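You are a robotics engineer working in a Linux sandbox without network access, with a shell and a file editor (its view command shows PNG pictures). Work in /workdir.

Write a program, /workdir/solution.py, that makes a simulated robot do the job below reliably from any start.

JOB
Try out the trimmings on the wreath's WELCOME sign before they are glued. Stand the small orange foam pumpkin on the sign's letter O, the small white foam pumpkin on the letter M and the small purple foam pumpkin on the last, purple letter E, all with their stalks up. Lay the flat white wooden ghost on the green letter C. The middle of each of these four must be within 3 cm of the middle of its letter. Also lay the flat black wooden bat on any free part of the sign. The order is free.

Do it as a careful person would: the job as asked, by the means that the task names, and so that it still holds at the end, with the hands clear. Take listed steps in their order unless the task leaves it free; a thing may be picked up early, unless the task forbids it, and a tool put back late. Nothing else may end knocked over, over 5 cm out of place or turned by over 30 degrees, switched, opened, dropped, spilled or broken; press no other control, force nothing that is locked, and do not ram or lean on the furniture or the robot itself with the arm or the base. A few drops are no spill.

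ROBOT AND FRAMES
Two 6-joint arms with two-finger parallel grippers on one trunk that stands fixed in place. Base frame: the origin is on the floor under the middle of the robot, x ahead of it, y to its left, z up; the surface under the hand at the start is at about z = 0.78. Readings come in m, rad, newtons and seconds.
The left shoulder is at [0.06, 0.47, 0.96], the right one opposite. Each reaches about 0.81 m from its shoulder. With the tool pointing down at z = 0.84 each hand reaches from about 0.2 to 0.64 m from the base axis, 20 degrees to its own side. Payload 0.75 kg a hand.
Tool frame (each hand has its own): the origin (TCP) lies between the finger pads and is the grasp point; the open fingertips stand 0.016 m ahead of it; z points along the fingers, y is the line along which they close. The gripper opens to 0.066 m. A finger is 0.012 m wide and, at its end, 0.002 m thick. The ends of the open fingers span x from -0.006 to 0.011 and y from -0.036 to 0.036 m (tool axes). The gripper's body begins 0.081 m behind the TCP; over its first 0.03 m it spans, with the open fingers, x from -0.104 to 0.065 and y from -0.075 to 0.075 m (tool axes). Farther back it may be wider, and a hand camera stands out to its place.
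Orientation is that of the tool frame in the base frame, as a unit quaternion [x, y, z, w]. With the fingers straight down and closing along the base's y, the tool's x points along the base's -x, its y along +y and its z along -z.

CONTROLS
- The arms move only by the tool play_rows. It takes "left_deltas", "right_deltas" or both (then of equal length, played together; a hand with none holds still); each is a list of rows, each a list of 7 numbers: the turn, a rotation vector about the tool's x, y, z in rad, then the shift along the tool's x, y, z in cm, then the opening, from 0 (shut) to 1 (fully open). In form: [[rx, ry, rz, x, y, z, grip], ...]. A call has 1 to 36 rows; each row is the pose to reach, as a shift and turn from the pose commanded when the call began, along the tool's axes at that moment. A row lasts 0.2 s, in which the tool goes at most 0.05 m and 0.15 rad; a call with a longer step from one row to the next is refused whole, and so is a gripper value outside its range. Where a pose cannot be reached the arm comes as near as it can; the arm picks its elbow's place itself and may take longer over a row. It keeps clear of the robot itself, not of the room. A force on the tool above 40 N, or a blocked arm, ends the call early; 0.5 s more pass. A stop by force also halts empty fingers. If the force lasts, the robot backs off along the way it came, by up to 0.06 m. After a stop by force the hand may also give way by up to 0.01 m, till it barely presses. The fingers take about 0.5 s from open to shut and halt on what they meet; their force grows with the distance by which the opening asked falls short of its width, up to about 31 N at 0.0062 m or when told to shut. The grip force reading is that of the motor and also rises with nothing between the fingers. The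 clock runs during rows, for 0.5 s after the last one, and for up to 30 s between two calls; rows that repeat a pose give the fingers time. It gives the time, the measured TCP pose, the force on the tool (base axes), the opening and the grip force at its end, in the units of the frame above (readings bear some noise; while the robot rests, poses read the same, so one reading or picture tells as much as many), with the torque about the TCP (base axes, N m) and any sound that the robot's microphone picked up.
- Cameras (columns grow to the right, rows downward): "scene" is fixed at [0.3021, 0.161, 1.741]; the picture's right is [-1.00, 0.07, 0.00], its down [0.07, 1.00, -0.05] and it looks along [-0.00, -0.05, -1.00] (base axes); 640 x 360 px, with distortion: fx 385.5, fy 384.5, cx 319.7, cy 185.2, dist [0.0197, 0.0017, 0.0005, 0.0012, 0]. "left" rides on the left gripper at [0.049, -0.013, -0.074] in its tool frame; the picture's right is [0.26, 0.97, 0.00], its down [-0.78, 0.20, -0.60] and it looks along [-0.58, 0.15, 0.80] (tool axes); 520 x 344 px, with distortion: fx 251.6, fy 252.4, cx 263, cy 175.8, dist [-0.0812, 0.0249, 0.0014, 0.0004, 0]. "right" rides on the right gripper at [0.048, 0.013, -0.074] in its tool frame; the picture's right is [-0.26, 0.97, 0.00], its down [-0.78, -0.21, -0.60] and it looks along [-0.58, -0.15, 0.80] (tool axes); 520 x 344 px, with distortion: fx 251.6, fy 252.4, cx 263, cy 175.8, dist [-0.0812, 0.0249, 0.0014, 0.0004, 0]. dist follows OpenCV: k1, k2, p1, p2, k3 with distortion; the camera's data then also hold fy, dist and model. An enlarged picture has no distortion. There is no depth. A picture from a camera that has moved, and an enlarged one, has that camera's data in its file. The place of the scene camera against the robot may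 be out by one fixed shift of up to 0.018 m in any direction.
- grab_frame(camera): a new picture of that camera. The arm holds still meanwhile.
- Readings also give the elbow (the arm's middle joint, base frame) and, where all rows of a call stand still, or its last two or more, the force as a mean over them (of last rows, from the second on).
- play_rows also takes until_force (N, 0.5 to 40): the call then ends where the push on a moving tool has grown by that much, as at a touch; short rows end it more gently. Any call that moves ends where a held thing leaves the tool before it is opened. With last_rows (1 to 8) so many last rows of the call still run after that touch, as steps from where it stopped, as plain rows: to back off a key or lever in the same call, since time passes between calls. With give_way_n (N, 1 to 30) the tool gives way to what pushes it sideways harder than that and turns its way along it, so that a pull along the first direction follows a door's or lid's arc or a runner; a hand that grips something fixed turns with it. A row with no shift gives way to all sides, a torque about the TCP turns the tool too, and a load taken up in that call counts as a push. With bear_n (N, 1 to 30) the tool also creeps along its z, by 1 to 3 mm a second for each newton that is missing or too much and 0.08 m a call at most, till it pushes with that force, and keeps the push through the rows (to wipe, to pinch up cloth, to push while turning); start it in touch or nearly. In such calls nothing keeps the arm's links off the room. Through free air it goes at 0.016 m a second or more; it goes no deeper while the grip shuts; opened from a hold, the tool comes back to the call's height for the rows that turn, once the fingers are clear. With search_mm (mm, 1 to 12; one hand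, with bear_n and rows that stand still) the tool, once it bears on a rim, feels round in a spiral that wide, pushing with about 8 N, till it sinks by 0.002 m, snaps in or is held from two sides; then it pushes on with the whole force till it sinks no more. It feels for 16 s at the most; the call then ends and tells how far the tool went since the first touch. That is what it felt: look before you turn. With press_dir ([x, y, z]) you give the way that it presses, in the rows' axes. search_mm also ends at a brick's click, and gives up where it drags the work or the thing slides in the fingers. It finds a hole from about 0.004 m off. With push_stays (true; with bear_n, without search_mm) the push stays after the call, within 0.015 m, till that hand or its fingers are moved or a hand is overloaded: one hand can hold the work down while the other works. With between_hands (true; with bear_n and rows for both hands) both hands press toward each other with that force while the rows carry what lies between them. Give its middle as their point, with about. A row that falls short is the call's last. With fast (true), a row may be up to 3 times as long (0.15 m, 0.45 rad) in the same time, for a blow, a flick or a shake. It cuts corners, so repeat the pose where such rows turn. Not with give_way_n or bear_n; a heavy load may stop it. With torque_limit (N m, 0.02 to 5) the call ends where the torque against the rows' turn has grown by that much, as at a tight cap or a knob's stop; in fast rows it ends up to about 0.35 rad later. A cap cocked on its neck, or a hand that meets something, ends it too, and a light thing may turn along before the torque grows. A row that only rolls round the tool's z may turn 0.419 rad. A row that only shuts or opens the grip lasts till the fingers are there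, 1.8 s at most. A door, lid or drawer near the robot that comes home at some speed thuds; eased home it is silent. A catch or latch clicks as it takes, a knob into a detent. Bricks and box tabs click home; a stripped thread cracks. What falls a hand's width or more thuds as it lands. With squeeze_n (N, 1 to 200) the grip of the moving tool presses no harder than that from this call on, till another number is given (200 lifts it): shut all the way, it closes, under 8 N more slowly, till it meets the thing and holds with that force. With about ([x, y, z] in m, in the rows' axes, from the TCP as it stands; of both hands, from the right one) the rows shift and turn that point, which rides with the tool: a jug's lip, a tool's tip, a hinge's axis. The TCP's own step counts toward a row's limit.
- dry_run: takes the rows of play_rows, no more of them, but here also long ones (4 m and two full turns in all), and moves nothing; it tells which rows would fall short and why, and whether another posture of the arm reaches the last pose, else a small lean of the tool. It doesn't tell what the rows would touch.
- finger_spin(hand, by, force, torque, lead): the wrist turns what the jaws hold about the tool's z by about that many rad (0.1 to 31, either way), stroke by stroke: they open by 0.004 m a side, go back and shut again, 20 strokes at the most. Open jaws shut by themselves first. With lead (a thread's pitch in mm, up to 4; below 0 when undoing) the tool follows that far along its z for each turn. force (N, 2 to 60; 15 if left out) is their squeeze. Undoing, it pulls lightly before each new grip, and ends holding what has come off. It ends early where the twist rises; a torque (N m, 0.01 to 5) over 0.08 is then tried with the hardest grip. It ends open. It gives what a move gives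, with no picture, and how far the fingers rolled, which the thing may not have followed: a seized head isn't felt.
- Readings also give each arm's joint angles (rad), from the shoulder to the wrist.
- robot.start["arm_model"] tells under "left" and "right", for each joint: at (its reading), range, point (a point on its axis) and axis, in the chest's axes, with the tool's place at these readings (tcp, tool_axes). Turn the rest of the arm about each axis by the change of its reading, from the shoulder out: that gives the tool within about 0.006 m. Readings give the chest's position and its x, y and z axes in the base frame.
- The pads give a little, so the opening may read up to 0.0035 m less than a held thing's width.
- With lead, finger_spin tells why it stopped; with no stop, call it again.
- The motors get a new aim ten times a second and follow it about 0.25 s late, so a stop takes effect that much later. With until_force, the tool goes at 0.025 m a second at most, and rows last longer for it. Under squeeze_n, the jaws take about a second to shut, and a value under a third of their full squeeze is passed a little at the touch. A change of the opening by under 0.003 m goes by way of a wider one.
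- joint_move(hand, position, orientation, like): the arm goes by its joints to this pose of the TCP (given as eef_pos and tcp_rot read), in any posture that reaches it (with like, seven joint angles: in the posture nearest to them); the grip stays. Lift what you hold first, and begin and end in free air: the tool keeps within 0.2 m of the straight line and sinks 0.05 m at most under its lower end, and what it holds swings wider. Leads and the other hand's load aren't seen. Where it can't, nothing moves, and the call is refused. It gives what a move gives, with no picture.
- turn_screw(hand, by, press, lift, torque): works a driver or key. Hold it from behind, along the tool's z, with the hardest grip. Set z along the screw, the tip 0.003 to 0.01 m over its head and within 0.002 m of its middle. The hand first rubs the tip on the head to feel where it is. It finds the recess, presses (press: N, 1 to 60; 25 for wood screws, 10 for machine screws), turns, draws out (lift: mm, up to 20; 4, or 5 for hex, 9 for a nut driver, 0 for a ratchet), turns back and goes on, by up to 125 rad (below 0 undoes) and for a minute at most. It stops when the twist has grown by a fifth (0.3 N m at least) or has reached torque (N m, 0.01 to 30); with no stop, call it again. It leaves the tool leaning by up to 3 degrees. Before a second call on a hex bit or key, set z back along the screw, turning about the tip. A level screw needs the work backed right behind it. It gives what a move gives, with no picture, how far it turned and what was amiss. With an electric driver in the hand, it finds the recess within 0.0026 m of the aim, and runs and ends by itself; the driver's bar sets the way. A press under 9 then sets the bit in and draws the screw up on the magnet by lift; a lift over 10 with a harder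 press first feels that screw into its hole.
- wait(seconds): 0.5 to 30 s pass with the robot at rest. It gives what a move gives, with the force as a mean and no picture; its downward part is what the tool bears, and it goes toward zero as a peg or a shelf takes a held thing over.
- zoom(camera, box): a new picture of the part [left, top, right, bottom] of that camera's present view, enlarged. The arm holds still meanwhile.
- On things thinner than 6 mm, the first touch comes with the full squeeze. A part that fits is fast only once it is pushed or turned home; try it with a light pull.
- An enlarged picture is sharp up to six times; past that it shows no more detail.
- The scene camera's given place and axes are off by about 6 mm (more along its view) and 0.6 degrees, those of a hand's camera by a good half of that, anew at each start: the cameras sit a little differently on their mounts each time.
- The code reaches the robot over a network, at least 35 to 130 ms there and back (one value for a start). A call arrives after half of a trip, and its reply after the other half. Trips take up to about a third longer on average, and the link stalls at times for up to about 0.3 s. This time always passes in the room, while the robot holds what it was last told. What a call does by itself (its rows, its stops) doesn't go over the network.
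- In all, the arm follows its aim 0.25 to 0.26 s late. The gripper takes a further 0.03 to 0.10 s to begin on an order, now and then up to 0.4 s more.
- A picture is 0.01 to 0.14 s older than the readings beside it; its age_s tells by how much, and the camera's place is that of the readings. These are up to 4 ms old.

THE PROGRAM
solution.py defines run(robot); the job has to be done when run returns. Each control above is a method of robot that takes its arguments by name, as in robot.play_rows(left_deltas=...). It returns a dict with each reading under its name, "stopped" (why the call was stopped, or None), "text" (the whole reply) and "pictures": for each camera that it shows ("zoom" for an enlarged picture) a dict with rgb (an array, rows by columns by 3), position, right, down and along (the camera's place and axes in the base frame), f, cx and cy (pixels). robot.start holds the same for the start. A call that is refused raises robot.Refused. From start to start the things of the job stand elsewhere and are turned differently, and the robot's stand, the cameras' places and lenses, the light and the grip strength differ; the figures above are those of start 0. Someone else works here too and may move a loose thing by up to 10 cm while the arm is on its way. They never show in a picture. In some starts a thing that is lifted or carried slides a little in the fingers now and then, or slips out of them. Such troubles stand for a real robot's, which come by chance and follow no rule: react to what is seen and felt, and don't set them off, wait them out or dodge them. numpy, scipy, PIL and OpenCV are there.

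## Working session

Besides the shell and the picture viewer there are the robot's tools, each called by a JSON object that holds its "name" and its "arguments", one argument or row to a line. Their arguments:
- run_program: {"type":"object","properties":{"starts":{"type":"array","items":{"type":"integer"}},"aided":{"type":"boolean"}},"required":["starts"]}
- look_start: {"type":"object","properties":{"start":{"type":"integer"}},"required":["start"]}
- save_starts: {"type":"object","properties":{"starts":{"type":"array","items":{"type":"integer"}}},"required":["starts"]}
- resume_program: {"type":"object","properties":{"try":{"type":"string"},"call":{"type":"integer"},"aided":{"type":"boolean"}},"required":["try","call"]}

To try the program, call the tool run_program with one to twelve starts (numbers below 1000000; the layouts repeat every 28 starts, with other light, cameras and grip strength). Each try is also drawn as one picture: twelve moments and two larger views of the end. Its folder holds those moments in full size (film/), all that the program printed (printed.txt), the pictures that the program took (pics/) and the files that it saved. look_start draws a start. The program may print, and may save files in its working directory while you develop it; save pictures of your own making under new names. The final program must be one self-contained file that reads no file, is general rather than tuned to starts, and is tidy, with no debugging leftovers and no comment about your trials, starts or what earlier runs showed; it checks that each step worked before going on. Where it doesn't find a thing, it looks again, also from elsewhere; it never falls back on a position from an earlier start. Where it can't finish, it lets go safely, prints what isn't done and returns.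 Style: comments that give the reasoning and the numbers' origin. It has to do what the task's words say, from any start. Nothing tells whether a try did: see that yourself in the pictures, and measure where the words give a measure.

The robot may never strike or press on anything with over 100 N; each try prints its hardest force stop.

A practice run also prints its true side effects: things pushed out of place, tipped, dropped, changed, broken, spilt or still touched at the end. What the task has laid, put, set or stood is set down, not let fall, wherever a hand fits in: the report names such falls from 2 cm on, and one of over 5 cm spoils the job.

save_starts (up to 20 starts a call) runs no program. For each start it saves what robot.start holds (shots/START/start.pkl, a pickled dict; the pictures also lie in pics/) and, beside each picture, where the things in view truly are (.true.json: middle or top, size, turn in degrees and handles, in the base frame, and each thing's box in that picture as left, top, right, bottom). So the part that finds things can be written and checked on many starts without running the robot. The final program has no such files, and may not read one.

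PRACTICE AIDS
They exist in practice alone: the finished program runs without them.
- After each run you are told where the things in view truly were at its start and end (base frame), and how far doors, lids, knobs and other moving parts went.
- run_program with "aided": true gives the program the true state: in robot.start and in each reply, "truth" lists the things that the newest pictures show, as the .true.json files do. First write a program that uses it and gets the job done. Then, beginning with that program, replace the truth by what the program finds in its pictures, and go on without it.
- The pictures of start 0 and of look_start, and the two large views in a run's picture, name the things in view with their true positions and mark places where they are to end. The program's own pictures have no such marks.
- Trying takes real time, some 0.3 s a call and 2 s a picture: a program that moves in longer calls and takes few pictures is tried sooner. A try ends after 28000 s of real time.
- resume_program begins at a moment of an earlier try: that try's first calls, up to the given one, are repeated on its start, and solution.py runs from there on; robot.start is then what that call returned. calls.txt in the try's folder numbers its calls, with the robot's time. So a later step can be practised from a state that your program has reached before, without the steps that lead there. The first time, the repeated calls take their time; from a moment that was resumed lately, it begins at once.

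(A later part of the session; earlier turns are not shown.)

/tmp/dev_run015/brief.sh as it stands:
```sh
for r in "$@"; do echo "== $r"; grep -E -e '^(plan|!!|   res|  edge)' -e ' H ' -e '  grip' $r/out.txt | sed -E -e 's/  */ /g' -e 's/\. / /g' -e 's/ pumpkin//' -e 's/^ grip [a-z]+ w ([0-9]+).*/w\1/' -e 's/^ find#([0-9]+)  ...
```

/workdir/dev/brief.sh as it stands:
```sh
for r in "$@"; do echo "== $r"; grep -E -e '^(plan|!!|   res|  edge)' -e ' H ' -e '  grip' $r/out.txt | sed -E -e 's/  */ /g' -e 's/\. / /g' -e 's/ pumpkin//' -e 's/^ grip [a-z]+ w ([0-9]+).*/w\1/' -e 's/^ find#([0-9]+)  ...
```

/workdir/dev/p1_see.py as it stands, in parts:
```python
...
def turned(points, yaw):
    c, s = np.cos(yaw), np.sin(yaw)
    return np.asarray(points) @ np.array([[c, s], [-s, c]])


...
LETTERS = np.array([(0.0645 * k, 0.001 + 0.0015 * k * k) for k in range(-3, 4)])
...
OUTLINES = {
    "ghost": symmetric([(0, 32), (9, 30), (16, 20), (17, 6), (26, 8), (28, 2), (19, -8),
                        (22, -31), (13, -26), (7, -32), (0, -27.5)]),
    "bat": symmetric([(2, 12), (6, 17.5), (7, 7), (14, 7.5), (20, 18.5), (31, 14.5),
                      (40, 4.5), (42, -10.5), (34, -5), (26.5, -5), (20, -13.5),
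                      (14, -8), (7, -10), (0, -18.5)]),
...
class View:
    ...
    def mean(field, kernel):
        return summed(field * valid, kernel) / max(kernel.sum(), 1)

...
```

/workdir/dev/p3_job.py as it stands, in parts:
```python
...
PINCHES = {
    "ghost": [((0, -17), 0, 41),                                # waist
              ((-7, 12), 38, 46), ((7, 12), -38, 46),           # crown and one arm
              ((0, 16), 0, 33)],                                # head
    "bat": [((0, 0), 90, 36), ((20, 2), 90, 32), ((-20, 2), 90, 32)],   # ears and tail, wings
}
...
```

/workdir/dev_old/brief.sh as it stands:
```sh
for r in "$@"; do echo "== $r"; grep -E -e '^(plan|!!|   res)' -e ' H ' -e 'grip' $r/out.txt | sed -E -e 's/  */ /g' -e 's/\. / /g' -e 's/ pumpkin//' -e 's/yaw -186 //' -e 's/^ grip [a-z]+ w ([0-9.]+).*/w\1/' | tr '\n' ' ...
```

{"name": "run_program", "arguments": {
  "starts": [73,85,87,93,98,99,100,105,108,109,110,111]
}}

```text
start 73: the program ran to its end; ended at 492 s after 245 calls; force stops 0; side effects: none; picture: runs/016_start73/film.png
truly, at the start (base frame, m): wooden ghost middle [0.276, 0.152, 0.781], turned 5.0 degrees; welcome sign middle [0.463, 0.019, 0.783], turned 82.0 degrees; wooden bat middle [0.425, 0.357, 0.781], turned -140.0 degrees; foam pumpkin middle [0.276, -0.176, 0.804], turned 28.0 degrees; sign face top [0.48, 0.139, 0.784], turned 81.0 degrees; foam pumpkin middle [0.297, -0.006, 0.804], turned 16.0 degrees; foam pumpkin middle [0.416, -0.373, 0.804], turned 97.0 degrees; tied mesh curl middle [0.776, 0.158, 0.824], its own corners [[0.758, 0.218, 0.803], [0.824, 0.131, 0.826], [0.809, 0.116, 0.824], [0.72, 0.172, 0.812]], 82% lying open
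truly, at the end (base frame, m): wooden ghost middle [0.46, 0.017, 0.786], turned 31.0 degrees; welcome sign middle [0.463, 0.019, 0.783], turned 82.0 degrees; wooden bat middle [0.436, -0.074, 0.785], turned 131.0 degrees; foam pumpkin middle [0.473, 0.154, 0.809], turned 47.0 degrees; sign face top [0.48, 0.139, 0.784], turned 81.0 degrees; foam pumpkin middle [0.47, 0.081, 0.809], turned 5.0 degrees; foam pumpkin middle [0.476, 0.217, 0.809], turned 179.0 degrees
Fetching the ghost: stopped in row 11 (left hand): the held thing left the tool; the commanded pose is now the measured one
All five trimmings are in place.

start 85: the program ran to its end; ended at 339 s after 152 calls; force stops 0; side effects: none; picture: runs/016_start85/film.png
truly, at the start (base frame, m): wooden ghost middle [0.324, 0.228, 0.781], turned 171.0 degrees; welcome sign middle [0.534, 0.06, 0.783], turned -90.0 degrees; wooden bat middle [0.503, 0.375, 0.781], turned -48.0 degrees; foam pumpkin middle [0.368, -0.21, 0.804], turned 65.0 degrees; sign face top [0.534, -0.062, 0.784], turned -91.0 degrees; foam pumpkin middle [0.401, 0.108, 0.804], turned -99.0 degrees; foam pumpkin middle [0.462, -0.395, 0.804], turned 94.0 degrees
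truly, at the end (base frame, m): wooden ghost middle [0.542, 0.058, 0.786], turned -130.0 degrees; welcome sign middle [0.535, 0.06, 0.783], turned -90.0 degrees; wooden bat middle [0.537, 0.226, 0.786], turned -31.0 degrees; foam pumpkin middle [0.538, -0.075, 0.809], turned 97.0 degrees; sign face top [0.534, -0.062, 0.784], turned -91.0 degrees; foam pumpkin middle [0.539, -0.014, 0.809], turned -100.0 degrees; foam pumpkin middle [0.542, -0.142, 0.809], turned 102.0 degrees
All five trimmings are in place.

start 87: the program ran to its end; ended at 448 s after 197 calls; force stops 0; side effects: none; picture: runs/016_start87/film.png
truly, at the start (base frame, m): wooden ghost middle [0.273, 0.273, 0.781], turned 99.0 degrees; welcome sign middle [0.403, 0.092, 0.783], turned 89.0 degrees; wooden bat middle [0.322, 0.4, 0.781], turned 15.0 degrees; foam pumpkin middle [0.235, -0.113, 0.804], turned 121.0 degrees; sign face top [0.407, 0.213, 0.784], turned 88.0 degrees; foam pumpkin middle [0.231, 0.104, 0.804], turned 17.0 degrees; foam pumpkin middle [0.393, -0.342, 0.804], turned 3.0 degrees; tied mesh curl middle [0.727, 0.208, 0.824], its own corners [[0.708, 0.268, 0.803], [0.774, 0.181, 0.826], [0.759, 0.165, 0.824], [0.67, 0.222, 0.812]], 82% lying open; flat striped mesh piece middle [0.562, 0.65, 0.782], its own corners [[0.467, 0.777, 0.787], [0.467, 0.523, 0.79], [0.657, 0.523, 0.79], [0.658, 0.777, 0.787]], 100% lying open; tied mesh curl middle [0.763, 0.217, 0.834], its own corners [[0.766, 0.262, 0.806], [0.779, 0.171, 0.842], [0.775, 0.171, 0.844], [0.754, 0.26, 0.807]], 57% lying open; tied mesh curl middle [0.758, 0.055, 0.814], its own corners [[0.771, 0.044, 0.81], [0.77, 0.085, 0.813], [0.754, 0.08, 0.812], [0.743, 0.027, 0.81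]], 100% lying open; tied mesh curl middle [0.75, 0.144, 0.832], its own corners [[0.747, 0.171, 0.834], [0.781, 0.161, 0.832], [0.772, 0.135, 0.828], [0.721, 0.115, 0.819]], 100% lying open; tied mesh curl middle [0.765, 0.12, 0.871], its own corners [[0.731, 0.108, 0.878], [0.771, 0.159, 0.853], [0.788, 0.146, 0.862], [0.753, 0.095, 0.887]], 32% lying open; tied mesh curl middle [0.768, 0.09, 0.84], its own corners [[0.762, 0.047, 0.825], [0.787, 0.129, 0.834], [0.781, 0.128, 0.832], [0.745, 0.054, 0.826]], 56% lying open
truly, at the end (base frame, m): wooden ghost middle [0.403, 0.101, 0.785], turned 48.0 degrees; welcome sign middle [0.409, 0.099, 0.783], turned 88.0 degrees; wooden bat middle [0.389, 0.007, 0.785], turned -63.0 degrees; foam pumpkin middle [0.402, 0.232, 0.808], turned -180.0 degrees; sign face top [0.413, 0.221, 0.784], turned 87.0 degrees; foam pumpkin middle [0.405, 0.163, 0.808], turned -33.0 degrees; foam pumpkin middle [0.394, 0.293, 0.808], turned 66.0 degrees; flat striped mesh piece middle [0.562, 0.65, 0.782], its own corners [[0.467, 0.777, 0.787], [0.467, 0.523, 0.79], [0.657, 0.523, 0.79], [0.658, 0.777, 0.787]], 100% lying open; small bowl middle [0.61, -0.68, 0.801], turned -90.0 degrees
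Fetching the bat: it is no longer where it was
All five trimmings are in place.

start 93: the program ran to its end; ended at 608 s after 283 calls; force stops 0; side effects: none; picture: runs/016_start93/film.png
truly, at the start (base frame, m): wooden ghost middle [0.287, 0.169, 0.781], turned -24.0 degrees; welcome sign middle [0.42, 0.035, 0.783], turned 86.0 degrees; wooden bat middle [0.281, 0.281, 0.781], turned 77.0 degrees; foam pumpkin middle [0.296, -0.202, 0.804], turned -122.0 degrees; sign face top [0.428, 0.157, 0.784], turned 86.0 degrees; foam pumpkin middle [0.261, 0.002, 0.804], turned -90.0 degrees; foam pumpkin middle [0.35, -0.366, 0.804], turned 10.0 degrees
truly, at the end (base frame, m): wooden ghost middle [0.416, 0.036, 0.786], turned 31.0 degrees; welcome sign middle [0.415, 0.033, 0.783], turned 86.0 degrees; wooden bat middle [0.404, -0.062, 0.785], turned 143.0 degrees; foam pumpkin middle [0.419, 0.166, 0.808], turned -112.0 degrees; sign face top [0.423, 0.154, 0.784], turned 86.0 degrees; foam pumpkin middle [0.419, 0.095, 0.808], turned -101.0 degrees; foam pumpkin middle [0.42, 0.235, 0.808], turned 108.0 degrees; flat striped mesh piece middle [0.562, 0.6, 0.782], its own corners [[0.467, 0.727, 0.787], [0.467, 0.473, 0.79], [0.657, 0.473, 0.79], [0.657, 0.727, 0.787]], 100% lying open; small bowl middle [0.61, -0.73, 0.801], turned -90.0 degrees
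Fetching the purple pumpkin: it is no longer where it was
Fetching the bat: stopped in row 15 (left hand): the held thing left the tool; the commanded pose is now the measured one
Fetching the bat: the fingers missed it
Fetching the bat: the fingers missed it
All five trimmings are in place.

start 98: the program ran to its end; ended at 446 s after 216 calls; force stops 0; side effects: none; picture: runs/016_start98/film.png
truly, at the start (base frame, m): wooden ghost middle [0.231, 0.139, 0.781], turned -170.0 degrees; welcome sign middle [0.405, 0.072, 0.783], turned 91.0 degrees; wooden bat middle [0.261, 0.369, 0.781], turned 154.0 degrees; foam pumpkin middle [0.22, -0.096, 0.804], turned -80.0 degrees; sign face top [0.402, 0.193, 0.784], turned 91.0 degrees; foam pumpkin middle [0.242, 0.015, 0.804], turned -99.0 degrees; foam pumpkin middle [0.34, -0.327, 0.804], turned -82.0 degrees; flat striped mesh piece middle [0.562, 0.65, 0.782], its own corners [[0.467, 0.777, 0.787], [0.467, 0.523, 0.79], [0.657, 0.523, 0.79], [0.658, 0.777, 0.787]], 100% lying open; tied mesh curl middle [0.727, 0.208, 0.824], its own corners [[0.708, 0.268, 0.803], [0.774, 0.181, 0.826], [0.759, 0.165, 0.824], [0.67, 0.222, 0.812]], 82% lying open; tied mesh curl middle [0.763, 0.217, 0.834], its own corners [[0.766, 0.262, 0.806], [0.779, 0.171, 0.842], [0.775, 0.171, 0.844], [0.754, 0.26, 0.807]], 57% lying open; pipe cleaner middle [0.761, 0.494, 0.784]
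truly, at the end (base frame, m): wooden ghost middle [0.404, 0.072, 0.786], turned -167.0 degrees; welcome sign middle [0.405, 0.072, 0.783], turned 91.0 degrees; wooden bat middle [0.392, -0.037, 0.785], turned 133.0 degrees; foam pumpkin middle [0.394, 0.205, 0.808], turned -10.0 degrees; sign face top [0.402, 0.193, 0.784], turned 91.0 degrees; foam pumpkin middle [0.4, 0.139, 0.808], turned -138.0 degrees; foam pumpkin middle [0.384, 0.274, 0.808], turned -3.0 degrees; flat striped mesh piece middle [0.562, 0.65, 0.782], its own corners [[0.467, 0.777, 0.787], [0.467, 0.523, 0.79], [0.657, 0.523, 0.79], [0.658, 0.777, 0.787]], 100% lying open; small bowl middle [0.61, -0.68, 0.801], turned -90.0 degrees
All five trimmings are in place.

start 99: the program ran to its end; ended at 419 s after 194 calls; force stops 0; side effects: none; picture: runs/016_start99/film.png
truly, at the start (base frame, m): wooden ghost middle [0.256, 0.078, 0.781], turned -5.0 degrees; welcome sign middle [0.428, 0.059, 0.783], turned 90.0 degrees; wooden bat middle [0.239, 0.156, 0.781], turned 150.0 degrees; foam pumpkin middle [0.266, -0.195, 0.804], turned 45.0 degrees; sign face top [0.428, 0.181, 0.784], turned 89.0 degrees; foam pumpkin middle [0.243, -0.024, 0.804], turned -86.0 degrees; foam pumpkin middle [0.422, -0.37, 0.804], turned 100.0 degrees; tied mesh curl middle [0.727, 0.158, 0.824], its own corners [[0.708, 0.218, 0.803], [0.774, 0.131, 0.826], [0.759, 0.115, 0.824], [0.67, 0.172, 0.812]], 82% lying open; tied mesh curl middle [0.75, 0.094, 0.832], its own corners [[0.747, 0.121, 0.834], [0.78, 0.111, 0.832], [0.772, 0.085, 0.828], [0.721, 0.065, 0.819]], 100% lying open; tied mesh curl middle [0.763, 0.167, 0.834], its own corners [[0.766, 0.212, 0.806], [0.779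, 0.121, 0.842], [0.775, 0.121, 0.844], [0.754, 0.21, 0.807]], 57% lying open
truly, at the end (base frame, m): wooden ghost middle [0.424, 0.062, 0.786], turned 69.0 degrees; welcome sign middle [0.428, 0.059, 0.783], turned 90.0 degrees; wooden bat middle [0.411, -0.023, 0.785], turned 140.0 degrees; foam pumpkin middle [0.415, 0.193, 0.808], turned 106.0 degrees; sign face top [0.428, 0.181, 0.784], turned 89.0 degrees; foam pumpkin middle [0.421, 0.126, 0.808], turned -116.0 degrees; foam pumpkin middle [0.405, 0.258, 0.808], turned -150.0 degrees; flat striped mesh piece middle [0.562, 0.6, 0.782], its own corners [[0.467, 0.727, 0.787], [0.467, 0.473, 0.79], [0.657, 0.473, 0.79], [0.658, 0.727, 0.787]], 100% lying open; small bowl middle [0.61, -0.73, 0.801], turned -90.0 degrees
All five trimmings are in place.

start 100: the program ran to its end; ended at 329 s after 154 calls; force stops 0; side effects: none; picture: runs/016_start100/film.png
truly, at the start (base frame, m): wooden ghost middle [0.422, 0.105, 0.781], turned 89.0 degrees; welcome sign middle [0.534, 0.06, 0.783], turned -90.0 degrees; wooden bat middle [0.435, 0.386, 0.781], turned -106.0 degrees; foam pumpkin middle [0.342, -0.114, 0.804], turned -90.0 degrees; sign face top [0.534, -0.062, 0.784], turned -91.0 degrees; foam pumpkin middle [0.335, 0.13, 0.804], turned 58.0 degrees; foam pumpkin middle [0.407, -0.4, 0.804], turned 166.0 degrees
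truly, at the end (base frame, m): wooden ghost middle [0.541, 0.058, 0.786], turned 51.0 degrees; welcome sign middle [0.534, 0.06, 0.783], turned -90.0 degrees; wooden bat middle [0.534, 0.233, 0.786], turned 161.0 degrees; foam pumpkin middle [0.541, -0.076, 0.809], turned -60.0 degrees; sign face top [0.534, -0.062, 0.784], turned -91.0 degrees; foam pumpkin middle [0.541, -0.008, 0.809], turned 53.0 degrees; foam pumpkin middle [0.547, -0.139, 0.809], turned 176.0 degrees
All five trimmings are in place.

start 105: the program ran to its end; ended at 326 s after 151 calls; force stops 0; side effects: none; picture: runs/016_start105/film.png
truly, at the start (base frame, m): wooden ghost middle [0.227, 0.213, 0.781], turned -84.0 degrees; welcome sign middle [0.447, 0.048, 0.783], turned -78.0 degrees; wooden bat middle [0.372, 0.396, 0.781], turned 16.0 degrees; foam pumpkin middle [0.252, -0.095, 0.804], turned 175.0 degrees; sign face top [0.472, -0.071, 0.785], turned -79.0 degrees; foam pumpkin middle [0.263, 0.085, 0.804], turned -73.0 degrees; foam pumpkin middle [0.414, -0.308, 0.804], turned -59.0 degrees; tied mesh curl middle [0.726, 0.208, 0.824], its own corners [[0.708, 0.268, 0.803], [0.774, 0.181, 0.826], [0.759, 0.166, 0.824], [0.67, 0.222, 0.812]], 82% lying open; tied mesh curl middle [0.75, 0.144, 0.832], its own corners [[0.747, 0.171, 0.834], [0.78, 0.161, 0.832], [0.772, 0.135, 0.828], [0.721, 0.115, 0.819]], 100% lying open; tied mesh curl middle [0.765, 0.12, 0.871], its own corners [[0.731, 0.108, 0.878], [0.771, 0.159, 0.853], [0.788, 0.146, 0.862], [0.753, 0.095, 0.887]], 32% lying open; tied mesh curl middle [0.763, 0.217, 0.834], its own corners [[0.766, 0.263, 0.806], [0.779, 0.172, 0.842], [0.775, 0.171, 0.844], [0.754, 0.26, 0.807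]], 57% lying open; tied mesh curl middle [0.768, 0.09, 0.84], its own corners [[0.762, 0.048, 0.825], [0.787, 0.129, 0.834], [0.781, 0.128, 0.832], [0.745, 0.054, 0.826]], 56% lying open; tied mesh curl middle [0.758, 0.055, 0.814], its own corners [[0.771, 0.044, 0.81], [0.77, 0.086, 0.813], [0.754, 0.08, 0.812], [0.743, 0.027, 0.81]], 100% lying open; tied mesh curl middle [0.81, 0.159, 0.872], its own corners [[0.839, 0.176, 0.878], [0.828, 0.205, 0.872], [0.79, 0.136, 0.852], [0.805, 0.111, 0.871]], 90% lying open; tied mesh curl middle [0.813, 0.093, 0.858], its own corners [[0.821, 0.053, 0.856], [0.816, 0.133, 0.859], [0.809, 0.133, 0.842], [0.807, 0.053, 0.839]], 60% lying open
truly, at the end (base frame, m): wooden ghost middle [0.451, 0.047, 0.786], turned -92.0 degrees; welcome sign middle [0.447, 0.048, 0.783], turned -78.0 degrees; wooden bat middle [0.414, 0.202, 0.786], turned -31.0 degrees; foam pumpkin middle [0.482, -0.085, 0.809], turned -174.0 degrees; sign face top [0.472, -0.071, 0.785], turned -79.0 degrees; foam pumpkin middle [0.465, -0.017, 0.809], turned -52.0 degrees; foam pumpkin middle [0.504, -0.142, 0.81], turned -49.0 degrees; flat striped mesh piece middle [0.562, 0.65, 0.782], its own corners [[0.467, 0.777, 0.787], [0.467, 0.523, 0.79], [0.657, 0.523, 0.79], [0.657, 0.777, 0.787]], 100% lying open; small bowl middle [0.61, -0.68, 0.801], turned -90.0 degrees
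All five trimmings are in place.

start 108: the program ran to its end; ended at 397 s after 195 calls; force stops 0; side effects: none; picture: runs/016_start108/film.png
truly, at the start (base frame, m): wooden ghost middle [0.298, 0.265, 0.781], turned 85.0 degrees; welcome sign middle [0.479, 0.077, 0.783], turned 90.0 degrees; wooden bat middle [0.412, 0.472, 0.781], turned 9.0 degrees; foam pumpkin middle [0.293, -0.034, 0.804], turned 6.0 degrees; sign face top [0.479, 0.199, 0.784], turned 89.0 degrees; foam pumpkin middle [0.332, 0.034, 0.804], turned 81.0 degrees; foam pumpkin middle [0.356, -0.172, 0.804], turned -82.0 degrees; tied mesh curl middle [0.777, 0.258, 0.824], its own corners [[0.758, 0.318, 0.803], [0.824, 0.231, 0.826], [0.809, 0.215, 0.824], [0.72, 0.272, 0.812]], 82% lying open; tied mesh curl middle [0.813, 0.267, 0.834], its own corners [[0.816, 0.312, 0.806], [0.829, 0.221, 0.842], [0.825, 0.221, 0.844], [0.804, 0.31, 0.807]], 57% lying open; tied mesh curl middle [0.8, 0.194, 0.832], its own corners [[0.797, 0.221, 0.834], [0.831, 0.211, 0.832], [0.822, 0.185, 0.828], [0.771, 0.165, 0.819]], 100% lying open; tied mesh curl middle [0.815, 0.17, 0.871], its own corners [[0.781, 0.158, 0.878], [0.821, 0.209, 0.853], [0.838, 0.196, 0.862], [0.803, 0.145, 0.887]], 32% lying open; flat striped mesh piece middle [0.612, 0.7, 0.782], its own corners [[0.517, 0.827, 0.787], [0.517, 0.573, 0.79], [0.707, 0.573, 0.79], [0.708, 0.827, 0.787]], 100% lying open; tied mesh curl middle [0.86, 0.208, 0.872], its own corners [[0.889, 0.226, 0.878], [0.878, 0.255, 0.872], [0.84, 0.185, 0.852], [0.855, 0.161, 0.871]], 90% lying open
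truly, at the end (base frame, m): wooden ghost middle [0.474, 0.078, 0.786], turned 61.0 degrees; welcome sign middle [0.479, 0.077, 0.783], turned 90.0 degrees; wooden bat middle [0.466, -0.018, 0.785], turned -59.0 degrees; foam pumpkin middle [0.474, 0.207, 0.808], turned 26.0 degrees; sign face top [0.479, 0.199, 0.784], turned 89.0 degrees; foam pumpkin middle [0.476, 0.139, 0.808], turned 83.0 degrees; foam pumpkin middle [0.465, 0.272, 0.808], turned -29.0 degrees
Fetching the purple pumpkin: it is no longer where it was
All five trimmings are in place.

start 109: the program ran to its end; ended at 345 s after 165 calls; force stops 0; side effects: none; picture: runs/016_start109/film.png
truly, at the start (base frame, m): wooden ghost middle [0.298, 0.199, 0.781], turned -85.0 degrees; welcome sign middle [0.501, 0.126, 0.783], turned -77.0 degrees; wooden bat middle [0.352, 0.449, 0.781], turned 9.0 degrees; foam pumpkin middle [0.296, -0.114, 0.804], turned -55.0 degrees; sign face top [0.529, 0.007, 0.785], turned -77.0 degrees; foam pumpkin middle [0.309, 0.004, 0.804], turned 78.0 degrees; foam pumpkin middle [0.381, -0.209, 0.804], turned 179.0 degrees
truly, at the end (base frame, m): wooden ghost middle [0.508, 0.126, 0.786], turned -120.0 degrees; welcome sign middle [0.501, 0.126, 0.783], turned -77.0 degrees; wooden bat middle [0.466, 0.289, 0.786], turned -9.0 degrees; foam pumpkin middle [0.544, -0.006, 0.809], turned -56.0 degrees; sign face top [0.528, 0.008, 0.785], turned -78.0 degrees; foam pumpkin middle [0.521, 0.061, 0.809], turned 108.0 degrees; foam pumpkin middle [0.559, -0.063, 0.81], turned 178.0 degrees; flat striped mesh piece middle [0.612, 0.7, 0.782], its own corners [[0.517, 0.827, 0.787], [0.517, 0.573, 0.79], [0.707, 0.573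, 0.79], [0.708, 0.827, 0.787]], 100% lying open
All five trimmings are in place.

start 110: the program ran to its end; ended at 399 s after 201 calls; force stops 0; side effects: none; picture: runs/016_start110/film.png
truly, at the start (base frame, m): wooden ghost middle [0.393, 0.275, 0.781], turned -79.0 degrees; welcome sign middle [0.515, 0.247, 0.783], turned -96.0 degrees; wooden bat middle [0.388, 0.467, 0.781], turned 19.0 degrees; foam pumpkin middle [0.401, -0.076, 0.804], turned -171.0 degrees; sign face top [0.503, 0.127, 0.784], turned -96.0 degrees; foam pumpkin middle [0.328, 0.155, 0.804], turned -6.0 degrees; foam pumpkin middle [0.501, -0.167, 0.804], turned -144.0 degrees
truly, at the end (base frame, m): wooden ghost middle [0.521, 0.251, 0.786], turned -108.0 degrees; welcome sign middle [0.518, 0.248, 0.783], turned -95.0 degrees; wooden bat middle [0.539, 0.422, 0.786], turned 0.0 degrees; foam pumpkin middle [0.516, 0.113, 0.808], turned 179.0 degrees; sign face top [0.506, 0.127, 0.784], turned -96.0 degrees; foam pumpkin middle [0.517, 0.181, 0.808], turned -28.0 degrees; foam pumpkin middle [0.507, 0.052, 0.808], turned -122.0 degrees
All five trimmings are in place.

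start 111: the program ran to its end; ended at 434 s after 193 calls; force stops 0; side effects: none; picture: runs/016_start111/film.png
truly, at the start (base frame, m): wooden ghost middle [0.327, 0.196, 0.781], turned 108.0 degrees; welcome sign middle [0.453, 0.075, 0.783], turned 78.0 degrees; wooden bat middle [0.389, 0.486, 0.781], turned 100.0 degrees; foam pumpkin middle [0.275, -0.152, 0.804], turned 103.0 degrees; sign face top [0.478, 0.194, 0.784], turned 77.0 degrees; foam pumpkin middle [0.321, 0.054, 0.804], turned 88.0 degrees; foam pumpkin middle [0.483, -0.317, 0.804], turned 131.0 degrees; tied mesh curl middle [0.777, 0.258, 0.824], its own corners [[0.758, 0.318, 0.803], [0.824, 0.231, 0.826], [0.809, 0.215, 0.824], [0.72, 0.272, 0.812]], 82% lying open; flat striped mesh piece middle [0.612, 0.7, 0.782], its own corners [[0.517, 0.827, 0.787], [0.517, 0.573, 0.79], [0.707, 0.573, 0.79], [0.708, 0.827, 0.787]], 100% lying open; tied mesh curl middle [0.813, 0.267, 0.834], its own corners [[0.816, 0.312, 0.806], [0.829, 0.221, 0.842], [0.825, 0.221, 0.844], [0.804, 0.31, 0.807]], 57% lying open
truly, at the end (base frame, m): wooden ghost middle [0.451, 0.074, 0.786], turned 50.0 degrees; welcome sign middle [0.453, 0.075, 0.783], turned 78.0 degrees; wooden bat middle [0.421, 0.0, 0.785], turned 129.0 degrees; foam pumpkin middle [0.475, 0.205, 0.809], turned 104.0 degrees; sign face top [0.478, 0.194, 0.784], turned 77.0 degrees; foam pumpkin middle [0.463, 0.137, 0.809], turned 76.0 degrees; foam pumpkin middle [0.48, 0.272, 0.809], turned -169.0 degrees
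All five trimmings are in place.
```

```bash
cd /workdir; cat > dev/judge.py <<'E'
"""stdin: start  ghost(x y)  sign(x y yaw)  bat(x y yaw)  white(x y) orange(x y) purple(x y), in mm"""
import sys,numpy as np
sys.path.insert(0,'dev'); import sol as S
for l in sys.stdin:
    if not l.strip(): continue
    v=list(map(float,l.split())); n=v[0]; own=lambda p:S.turned(np.array(p)-v[3:5],-v[5]*S.DEG)
    e=[np.hypot(*(own(p)-g)) for p,g in((v[1:3],(0,0)),(v[11:13],(68,4.5)),(v[9:11],(134.5,7.7)),(v[13:15],(202,13.2)))]
    e2=[np.hypot(*(own(p)-1000*S.LETTERS[k])) for p,k in((v[1:3],3),(v[11:13],4),(v[9:11],5),(v[13:15],6))]
    rim=own(v[6:8]+S.turned(1000*S.OUTLINES['bat'],v[8]*S.DEG))
    print('%d off marks C O M E %s | off print %s | bat middle %s, rim inside by %.0f'%(n,' '.join('%.0f'%x for x in e),' '.join('%.0f'%x for x in e2),own(v[6:8]).round(),(1000*S.SIGN_HALF-abs(rim)).min()))
E
python3 dev/judge.py <<'E'
73 460 17 463 19 82 436 -74 131 473 154 470 81 476 217
85 542 58 535 60 -90 537 226 -31 538 -75 539 -14 542 -142
87 403 101 409 99 88 389 7 -63 402 232 405 163 394 293
93 416 36 415 33 86 404 -62 143 419 166 419 95 420 235
98 404 72 405 72 91 392 -37 133 394 205 400 139 384 274
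99 424 62 428 59 90 411 -23 140 415 193 421 126 405 258
100 541 58 534 60 -90 534 233 161 541 -76 541 -8 547 -139
105 451 47 447 48 -78 414 202 -31 482 -85 465 -17 504 -142
108 474 78 479 77 90 466 -18 -59 474 207 476 139 465 272
109 508 126 501 126 -77 466 289 -9 544 -6 521 61 559 -63
110 521 251 518 248 -95 539 422 0 516 113 517 181 507 52
111 451 74 453 75 78 421 0 129 475 205 463 137 480 272
E
sed -i 's/ up (\[01\])\.\*/ up ([01]).*/' dev/brief.sh; bash dev/brief.sh runs/016_start93 runs/016_start87 runs/016_start98 | grep -v Fetching; python3 dev/stretch.py 'runs/016_*'; awk '/plan bat/{c++} c>=2 && c<=3' runs/016_start93/out.txt | grep -v " S [gpwo]" | cut -c1-150 | head -50
```

```text
73 off marks C O M E 4 6 1 4 | off print 3 2 6 4 | bat middle [-96.  14.], rim inside by 28
85 off marks C O M E 7 6 5 6 | off print 6 10 7 11 | bat middle [-166.    2.], rim inside by 36
87 off marks C O M E 6 5 4 12 | off print 5 4 6 7 | bat middle [-93.  17.], rim inside by 29
93 off marks C O M E 3 7 3 4 | off print 4 3 4 10 | bat middle [-96.   4.], rim inside by 35
98 off marks C O M E 1 1 2 4 | off print 0 3 4 9 | bat middle [-109.   15.], rim inside by 29
99 off marks C O M E 5 3 5 10 | off print 4 5 8 10 | bat middle [-82.  17.], rim inside by 24
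100 off marks C O M E 7 2 2 3 | off print 6 6 7 6 | bat middle [-173.    0.], rim inside by 32
105 off marks C O M E 4 1 3 5 | off print 3 3 8 5 | bat middle [-157.   -0.], rim inside by 37
108 off marks C O M E 5 6 5 7 | off print 4 3 2 2 | bat middle [-95.  13.], rim inside by 31
109 off marks C O M E 7 0 6 5 | off print 6 4 11 4 | bat middle [-167.    3.], rim inside by 34
110 off marks C O M E 4 1 2 9 | off print 4 3 6 9 | bat middle [-175.    6.], rim inside by 26
111 off marks C O M E 2 5 4 4 | off print 2 2 3 5 | bat middle [-80.  16.], rim inside by 25
== runs/016_start93
 edge 0.197  res [0.2 0.6 0.9 0.5] tips [ 0.2 0.5 -0.1 -0.3]  res [0.4 0.7 0.7 0.5] tips [-0.1 0.3 -0 -0.2] | ghost 1.1 left [-113.5 0] #7:0.89 #8:0.94 w41 w41 w54 | purple 3.6 right [20 0] relay left #16:1.14 #17:1.14 w48 w48 w66 | purple 0.6 left [-70 15] #25:0.48 | purple 4.3 left [-100 30] #32:1.13 #33:1.11 w48 w48 w66 | white 3.6 right [50 0] relay left #41:1.06 #42:1.08 w48 w48 w66 | white 0.6 left [-70 15] #50:1.09 #51:1.09 w48 w48 w66 | orange 1.0 left [-70 0] #59:1.15 #60:1.16 w49 w49 w66 | bat 2.2 left [-104 0] #68:0.94 #69:0.93 w34 !! ['stopped in row 15 (left hand): the held thing left the tool'] t 450.0 w49 | bat 6.9 left [-56 0] #76:0.90 #77:0.84 w0 w46 | bat 8.4 left [-54.5 0] #84:0.89 #85:0.85 w0 w46 | bat 9.3 left [-57.5 0] #92:0.92 #93:0.87 w34 w34 w50 
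All five trimmings are in place.
== runs/016_start87
 edge 0.202  res [0.8 0.6 0.7 0.3] tips [ 0.2 0.4 -0.1 -0.1]  res [0.6 1.2 0.7 0.6] tips [ 0.3 -0.2 -0.5 0.5] | ghost 0.3 left [10 0] #7:0.85 #8:0.85 w41 w41 w55 | purple 2.3 right [20 0] relay left #16:1.14 #17:1.12 w46 w46 w65 | purple 0.1 left [-70 0] #25:1.13 #26:1.13 w44 w44 w65 | white 2.6 right [10 0] relay left #34:1.07 #35:1.10 w47 w47 w65 | white 0.1 left [-70 0] #43:1.07 #44:1.06 w48 w48 w65 | orange 1.2 left [-10 0] #52:1.13 #53:1.13 w48 w48 w65 | bat 0.9 left [15 0] #61:0.95 #62:0.43 | bat 1.4 left [12 0] #69:0.95 #70:0.94 w34 w34 w49 
All five trimmings are in place.
== runs/016_start98
 edge 0.204  res [0.8 0.9 0.6 0.5] tips [-0.1 0.3 0.1 -0.7]  res [0.6 1.2 0.5 0.4] tips [-0.1 -0.4 0.1 0.2] | ghost 6.6 left [-41 0] #7:0.87 #8:0.89 w45 w45 w60 | purple 3.6 right [30 15] relay left #16:1.18 #17:1.16 w47 w47 w65 | purple 0.1 left [-80 0] #25:1.14 #26:1.14 w47 w47 w66 | white 3.7 right [0 0] relay left #34:1.07 #35:1.11 w48 w48 w66 | white 0.4 left [-70 10] #43:1.08 #44:1.08 w49 w49 w66 | orange 0.3 left [-20 0] #52:1.16 #53:1.16 w47 w47 w66 | bat 1.1 left [-25.5 0] #61:0.91 #62:0.94 w35 w35 w50 
All five trimmings are in place.
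0.200 n 9 med 9.2 p90 16.1 max 18.3 (87)
0.250 n 15 med 8.7 p90 11.1 max 14.3 (109)
0.300 n 71 med 7.7 p90 13.7 max 20.7 (87)
0.350 n 188 med 11.5 p90 14.5 max 17.5 (108)
0.400 n 62 med 7.6 p90 14.6 max 19.3 (87)
0.450 n 107 med 8.6 p90 18.3 max 21.2 (110)
0.500 n 182 med 8.8 p90 23.4 max 30.3 (110)
0.550 n 40 med 10.3 p90 26.0 max 30.6 (73)
0.555 n 32 med 9.3 p90 23.6 max 27.0 (100)
0.560 n 21 med 9.3 p90 10.2 max 27.5 (100)
0.565 n 11 med 9.4 p90 10.6 max 10.7 (108)
0.570 n 17 med 9.3 p90 10.9 max 23.8 (105)
0.575 n 9 med 8.9 p90 15.7 max 25.1 (109)
0.580 n 4 med 17.5 p90 28.7 max 29.9 (100)
0.585 n 1 med 8.4 p90 8.4 max 8.4 (109)
plan bat cost 6.9 left [326.2 145.7 796.  -56.    0. ] relay False
    move l [326. 146. 866. -56.   0.] err [-0.2 -1.5 -1.1 -0.6 -0.2] lead [ 3. -4.  5.  0. -6. -0.] F [3.1, -3.1, 5.1] t 482.6
  find#76 H bat [336.8 132.4] yaw 121 score 0.90/0.47 up 1 tilt 0 same 0.00
    move l [327. 145. 836. -59.   0.] err [-0.1 -0.7 -0.1  0.5 -0. ] lead [ -4.  -5.   7.   3.  -7. -13.] F [1.9, -4.4, 5.9] t 485.1
  find#77 H bat [337.6 133.2] yaw 122 score 0.84/0.42 up 1 tilt 0 same 0.00
    move l [327. 146. 808. -57.   0.] err [ 0.3  2.  -1.3  0.  -0. ] lead [ 1. -5.  1. -1. -2. 11.] F [3.6, -4.5, 5.5] t 487.3
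    move l [327. 146. 798. -57.   0.] err [0.7 0.2 2.7 0.8 0.2] lead [ 5.  2.  0.  2. -4. -1.] F [0.2, 0.6, 11.7] t 489.2
    nudge -2.4 at [327.9 145.2 800.7] ez 798.5 F [-2.1, 3.9, 15.4] T [0.58, 0.07, 0.16]
    nudge 7.4 at [327.9 145.7 800.7] ez 798.6 F [-0.2, 2.0, 2.0] T [-0.25, -0.3, 0.02]
  grip bat w 0.0 f 26.3 off [-0.6  1.3  6.3] F [-0.2, 2.0, 5.4] t 495.8
  grip bat w 46.0 f 0.1 off [0. 0. 0.] F [-4.1, 5.0, 0.0] t 497.8
    move l [327. 147. 873. -57.  -0.] err [ -1.9   0.1 -18.    0.5  -2.3] lead [  1. -42. -15.   1.   7.   1.] F [-0.9, 1.4, -9.8] t 500.2
    move l [325. 147. 930. -56.  -3.] err [-0.4 -0.1  0.8  0.   0.1] lead [  0. -40. -16.  -0.   6.   1.] F [-1.0, 2.1, -9.3] t 502.2
    move l [ 220.  700. 1000.   45.    0.] err [ 0.9 -2.2  0.6 -1.2 -0.1] lead [ -7.  -1. -17.  -0.   3.  -0.] F [-6.7, -8.3, -4.7] t 507.7
  find#78 S sign [412.   35.6] yaw 86 score 0.63/0.00 up 1 tilt 0 same 0.00
  find#83 S bat [336.8 132. ] yaw 126 score 0.94/0.45 up 1 tilt 0 same 0.00
plan bat cost 8.4 left [325.9 143.9 796.  -54.5   0. ] relay False
    move l [326. 144. 866. -55.   0.] err [ 0.8 -1.4 -0.5 -0.4 -0.1] lead [ -1. -11.   9.   2.  -5.  -9.] F [2.0, -3.4, 5.7] t 527.9
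  find#84 H bat [336.8 132. ] yaw 124 score 0.89/0.48 up 1 tilt 0 same 0.00
    move l [326. 144. 836. -56.   0.] err [-1.7  0.5  1.4 -0.2 -0. ] lead [-2. -5.  4.  3. -6. -8.] F [2.8, -3.1, 6.5] t 530.6
  find#85 H bat [336.8 132. ] yaw 124 score 0.85/0.43 up 1 tilt 0 same 0.00
    move l [326. 144. 808. -56.   0.] err [-1.  -0.4  0.1 -0.3 -0. ] lead [-4. -4.  2.  3. -6. -6.] F [1.4, -3.3, 5.9] t 532.7
    move l [326. 144. 798. -56.   0.] err [ 0.  -0.1  2.3  0.2  0.3] lead [-4.  3. -1.  2. -5. -2.] F [-4.8, 5.8, 11.4] t 534.5
    nudge -2.4 at [326.5 143.7 800.3] ez 798.4 F [-1.5, 2.9, 15.2] T [0.41, 0.1, 0.09]
    nudge 7.3 at [326.2 144.  800.3] ez 798.5 F [2.6, -4.2, 4.1] T [-0.21, -0.39, 0.04]
  grip bat w 0.0 f 0.6 off [2.6 3.1 6. ] F [3.4, -1.7, 6.7] t 539.7
  grip bat w 46.0 f 0.0 off [0. 0. 0.] F [-1.2, 2.7, -0.9] t 542.0
    move l [330. 147. 873. -56.   0.] err [ 0.6  0.9  1.2 -0.1 -0.4] lead [ -3. -41.  -9.   7.  -5.  -5.] F [-1.5, 1.3, -9.6] t 544.4
    move l [330. 148. 930. -56.  -0.] err [-0.5 -0.  -2.  -0.1  0.4] lead [ -1. -38. -21.   1.  10.   0.] F [-2.1, 0.3, -8.6] t 546.2
    move l [ 220.  700. 1000.   45.    0.] err [-1.3 -0.   1.8  0.1 -0. ] lead [  2.   0. -18.   0.   4.   2.] F [-3.0, -6.4, -1.3] t 551.7
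  find#86 S sign [410.8  33.8] yaw 86 score 0.64/0.00 up 1 tilt 0 same 0.00
  find#91 S bat [334. 130.] yaw 122 score 0.94/0.45 up 1 tilt 0 same 0.00
```

```bash
cd /workdir; cat dev/x_pinch.py; cat dev/x_lean.py; cat > dev/pinchfind.py <<'E'
import sys,numpy as np,cv2
sys.path.insert(0,'dev'); import sol as S
def dense(o): return np.vstack([a+np.linspace(0,1,int(np.hypot(*(b-a))*5)+2)[:,None]*(b-a) for a,b in zip(o,np.roll(o,-1,0))])
ims=[]
for name in S.OUTLINES:
    P=dense(1000*S.OUTLINES[name])
    def contact(th,o):
        q=S.turned(P,-th*S.DEG); s=q[abs(q[:,1]-o)<5.5]
        if len(s)<2: return None
        return s[:,0].min(),s[:,0].max()
    def width(th,c):   # pads turned about the point c
        o=S.turned(c,-th*S.DEG)[1]; k=contact(th,o); return k[1]-k[0] if k else 0
    good=np.zeros((36,81)); info={}
    for i,th in enumerate(range(0,180,5)):
        for j,o in enumerate(range(-40,41)):
            k=contact(th,o)
            if not k or not 20<k[1]-k[0]<56: good[i,j]=9; continue
            w=k[1]-k[0]; c=S.turned([(k[0]+k[1])/2,o],th*S.DEG); n=S.turned([0,1.],th*S.DEG)
            rot=max(w-width(th+d,c) for d in(-3,3))/(w*3*S.DEG); sl=max(w-width(th,c+d*n) for d in(-1,1))/2
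            good[i,j]=max(rot,0)+max(sl,0); info[i,j]=(c,w)
    worst=cv2.dilate(good,np.ones((1,5)))
    print(name)
    for i in range(0,19):
        js=[j for j in range(81) if worst[i,j]<0.42]
        runs=np.split(js,np.where(np.diff(js)>1)[0]+1) if js else []
        print(' ',5*i,['(%.0f,%.0f) w%.0f n%d %.2f'%(*info[i,r[len(r)//2]][0],info[i,r[len(r)//2]][1],len(r),worst[i,r[len(r)//2]]) for r in runs])
E
python3 dev/pinchfind.py
```

```text
def _run(robot):
    global EASE, SQUEEZE
    job = Job(robot)
    view = job.survey()
    job.bare_sign, job.edge = (view, job.sign), table_edge(view, job.sign)
    debug("edge", job.edge)
    for name in TRIMMINGS: job.find(view, name, WORK_AREA)
    arm = job.arms[0]
    arm.calibrate(view, job.sign)
    ALL = dict(PINCHES)
    def sync():
        if not arm.command_known:
            tcp, axes = arm.chain(arm.joints())[:2]
            arm.reading = robot.joint_move(hand=arm.side, position=tcp.tolist(), like=list(arm.read("joint angles")), orientation=Rotation.from_matrix(axes).as_quat().tolist())
            arm.command, arm.command_known = (tcp, axes), True
    trials = [("ghost", l, s, e) for e in (-3, 14) for l, s in ((0, 12), (5, 12), (0, 6), (5, 6), (5, 22))] + [("orange pumpkin", 0, 12, -3)] * 5
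    PINCHES["ghost"] = ALL["ghost"][:1]
    for name, lean, SQUEEZE, EASE in trials:
        cost, grasp = job.surroundings(name).plan_pick(arm, job.things[name], lean * DEG)
        try:
            grasp = job.line_up(grasp)
            try:
                grasp = job.pick_up(grasp)
                up = arm.aim() + [0, 0, 0.022, 0, 0]
                home = np.r_[0.29, up[1:]]
                for aims in ([up, home + [0.02, 0, 0, 0.6, 0], home], [home + [0.03, 0, 0, -0.4, 0], home + [0, 0, 0.005, 0, 0.2], home]):
                    arm.go(*aims, speed=0.1)
                    debug("grip", arm, name, up)
                debug("RESULT", name, lean, SQUEEZE, EASE, job.holds(grasp))
            finally:
                job.let_go(grasp)
        except Setback as e:
            debug("RESULT", name, lean, SQUEEZE, EASE, str(e)[:60])
        arm.opening = FULL_OPENING
        sync()

def _run(robot):
    job = Job(robot)
    for arm in job.arms: arm.park()
    survey = job.survey()
    name = "ghost"
    arm = min(job.arms, key=lambda a: length(job.things[name].xy - a.shoulder()[:2]))
    arm.calibrate(survey, job.things["sign"])
    LEAST_SCORE["ghost"] = 0.55
    for lean, squeeze in ((20, 5), (20, 10), (0, 5), (0, 20), (10, 5), (10, 20), (28, 5), (20, 3), (20, 20), (15, 7)):
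        try:
            cost, pick = plan_pick(arm, job.things[name], job.others(name), lean * DEG)
            pick = job.line_up(arm, name, pick)
            arm.opening = opening_for(name)
            arm.go(backed_off(pick, 0.012), within=0.002, speed=0.08)
            arm.move(pick + [0, 0, 0.001, 0, 0], speed=0.04)
            arm.touch_down(pick[2] - 0.008)
            arm.grip(0.0, squeeze_n=squeeze)
            debug("grip", arm, name, pick)
            low = arm.aim()
            arm.go(low + [0, 0, 0.015, 0, 0], speed=0.1)
            arm.go(low + [0, 0.02, 0.015, 0.5, 0], low + [0, 0, 0.015, 0, 0], speed=0.1)
            debug("grip", arm, name, pick)
            arm.look()
            debug("RESULT", lean, squeeze, job.holds(arm, name))
            arm.move(low + [0, 0, 0.001, 0, 0], speed=0.04)
        except Setback as e:
            debug("RESULT", lean, squeeze, str(e)[:70])
        arm.grip(opening_for(name))
        arm.go(arm.aim() + [0, 0, HOVER, 0, 0], within=0.03, speed=0.08)
        arm.opening = FULL_OPENING
        if not arm.command_known:
            tcp, axes = arm.chain(arm.joints())[:2]
            arm.reading = robot.joint_move(hand=arm.side, position=tcp.tolist(), like=list(arm.read("joint angles")), orientation=Rotation.from_matrix(axes).as_quat().tolist())
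            arm.command, arm.command_known = (tcp, axes), True
ghost
  0 ['(0,-23) w43 n20 0.15', '(0,19) w33 n7 0.08']
  5 ['(-1,-24) w44 n15 0.19', '(-0,5) w56 n6 0.33', '(-1,20) w33 n4 0.21']
  10 ['(-0,-26) w44 n6 0.19', '(-1,5) w55 n1 0.31']
  15 ['(-0,-25) w45 n5 0.30', '(-5,9) w47 n3 0.30', '(-3,25) w31 n3 0.36']
  20 ['(-0,-24) w46 n2 0.37', '(-6,10) w48 n8 0.08']
  25 ['(7,-27) w33 n2 0.41', '(-6,11) w47 n8 0.07']
  30 ['(-6,11) w47 n12 0.24']
  35 ['(-7,13) w46 n11 0.03']
  40 ['(-9,15) w46 n8 0.02']
  45 ['(-9,15) w46 n2 0.17']
  50 ['(10,-12) w52 n4 0.03']
  55 ['(9,-12) w52 n3 0.16']
  60 ['(17,-12) w44 n1 0.15']
  65 ['(16,-12) w44 n5 0.03']
  70 ['(16,-12) w44 n2 0.36']
  75 []
  80 ['(22,-11) w39 n4 0.28']
  85 ['(24,-12) w39 n4 0.04']
  90 []
bat
  0 []
  5 []
  10 []
  15 []
  20 ['(20,-12) w46 n2 0.36']
  25 ['(20,-8) w48 n6 0.37']
  30 ['(20,-7) w47 n5 0.32', '(-19,5) w56 n1 0.07']
  35 ['(18,-5) w46 n6 0.35']
  40 ['(31,-6) w27 n3 0.28', '(17,-3) w45 n7 0.10', '(-25,4) w46 n2 0.06']
  45 ['(30,-4) w27 n4 0.05', '(15,-1) w45 n8 0.06', '(-8,3) w40 n3 0.11']
  50 ['(29,-3) w28 n4 0.36', '(15,-1) w45 n4 0.11', '(9,3) w43 n1 0.41', '(-7,2) w40 n5 0.03', '(-31,4) w36 n5 0.08']
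  55 ['(30,-3) w28 n1 0.42', '(10,1) w44 n10 0.37', '(-7,2) w40 n1 0.11', '(-31,4) w36 n4 0.06']
  60 ['(26,0) w30 n1 0.18', '(10,1) w43 n6 0.34', '(-14,2) w34 n2 0.13', '(-31,4) w36 n1 0.15']
  65 ['(26,0) w30 n5 0.09', '(10,0) w42 n3 0.29', '(-13,2) w34 n5 0.04']
  70 ['(24,1) w30 n8 0.00', '(-13,2) w34 n3 0.10']
  75 ['(24,1) w31 n5 0.32', '(2,-0) w36 n2 0.35']
  80 ['(23,2) w31 n5 0.34', '(3,-0) w36 n5 0.04']
  85 ['(21,2) w32 n5 0.16', '(3,-0) w36 n3 0.10', '(-20,2) w32 n3 0.11']
  90 ['(20,2) w32 n5 0.03', '(-20,3) w32 n5 0.03']
```

```bash
cd /workdir; cat > /tmp/a.py <<'E'
import sys,numpy as np
sys.path.insert(0,'dev'); import sol as S
def mir(L): return L+[((-x,y),-d,w) for (x,y),d,w in L]
sets={'bat0':S.PINCHES['bat'],'bat1':S.PINCHES['bat']+mir([((16,-2),42,45)]),'bat2':S.PINCHES['bat']+mir([((16,-2),42,45),((24,1),70,30)]),
'gho0':S.PINCHES['ghost'],'gho1':S.PINCHES['ghost']+mir([((24,-12),85,39)]),'gho2':S.PINCHES['ghost']+mir([((17,-12),65,44)])}
for k,P in sets.items():
  O=1000*S.OUTLINES['bat' if k[0]=='b' else 'ghost']
  for m in (7,4):
    row=[]
    for gap in (-30,-20,-10,-5,0,3,6,10):   # the sign is x>0
        ok=[]
        for yaw in np.arange(0,360,3)*S.DEG:
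            x0=-gap-S.turned(O,yaw)[:,0].max(); best=-99
            for c,d,w in P:
                tips=np.array([(s*(w/2+m+t),o) for s in(-1,1) for t in(0,3) for o in(-7.5,7.5)])
                x=S.turned(c+S.turned(tips,d*S.DEG),yaw)[:,0]+x0
                best=max(best,-x.max(),x.min())
            ok.append(best>2)
        row.append('%3.0f'%(100*np.mean(ok)))
    print(k,m,*row)
E
python3 /tmp/a.py
```

```text
bat0 7  40  53  68  73  80  85  90  99
bat0 4  43  57  72  77  85  90  98 100
bat1 7  52  63  75  80  85  88  95 100
bat1 4  53  65  77  82  88  93  99 100
bat2 7  52  63  75  82  87  90  95 100
bat2 4  53  67  78  83  90  93  99 100
gho0 7  52  53  68  75  92 100 100 100
gho0 4  52  57  72  83 100 100 100 100
gho1 7  88 100 100 100 100 100 100 100
gho1 4  92 100 100 100 100 100 100 100
gho2 7  83  88 100 100 100 100 100 100
gho2 4  83  90 100 100 100 100 100 100
```

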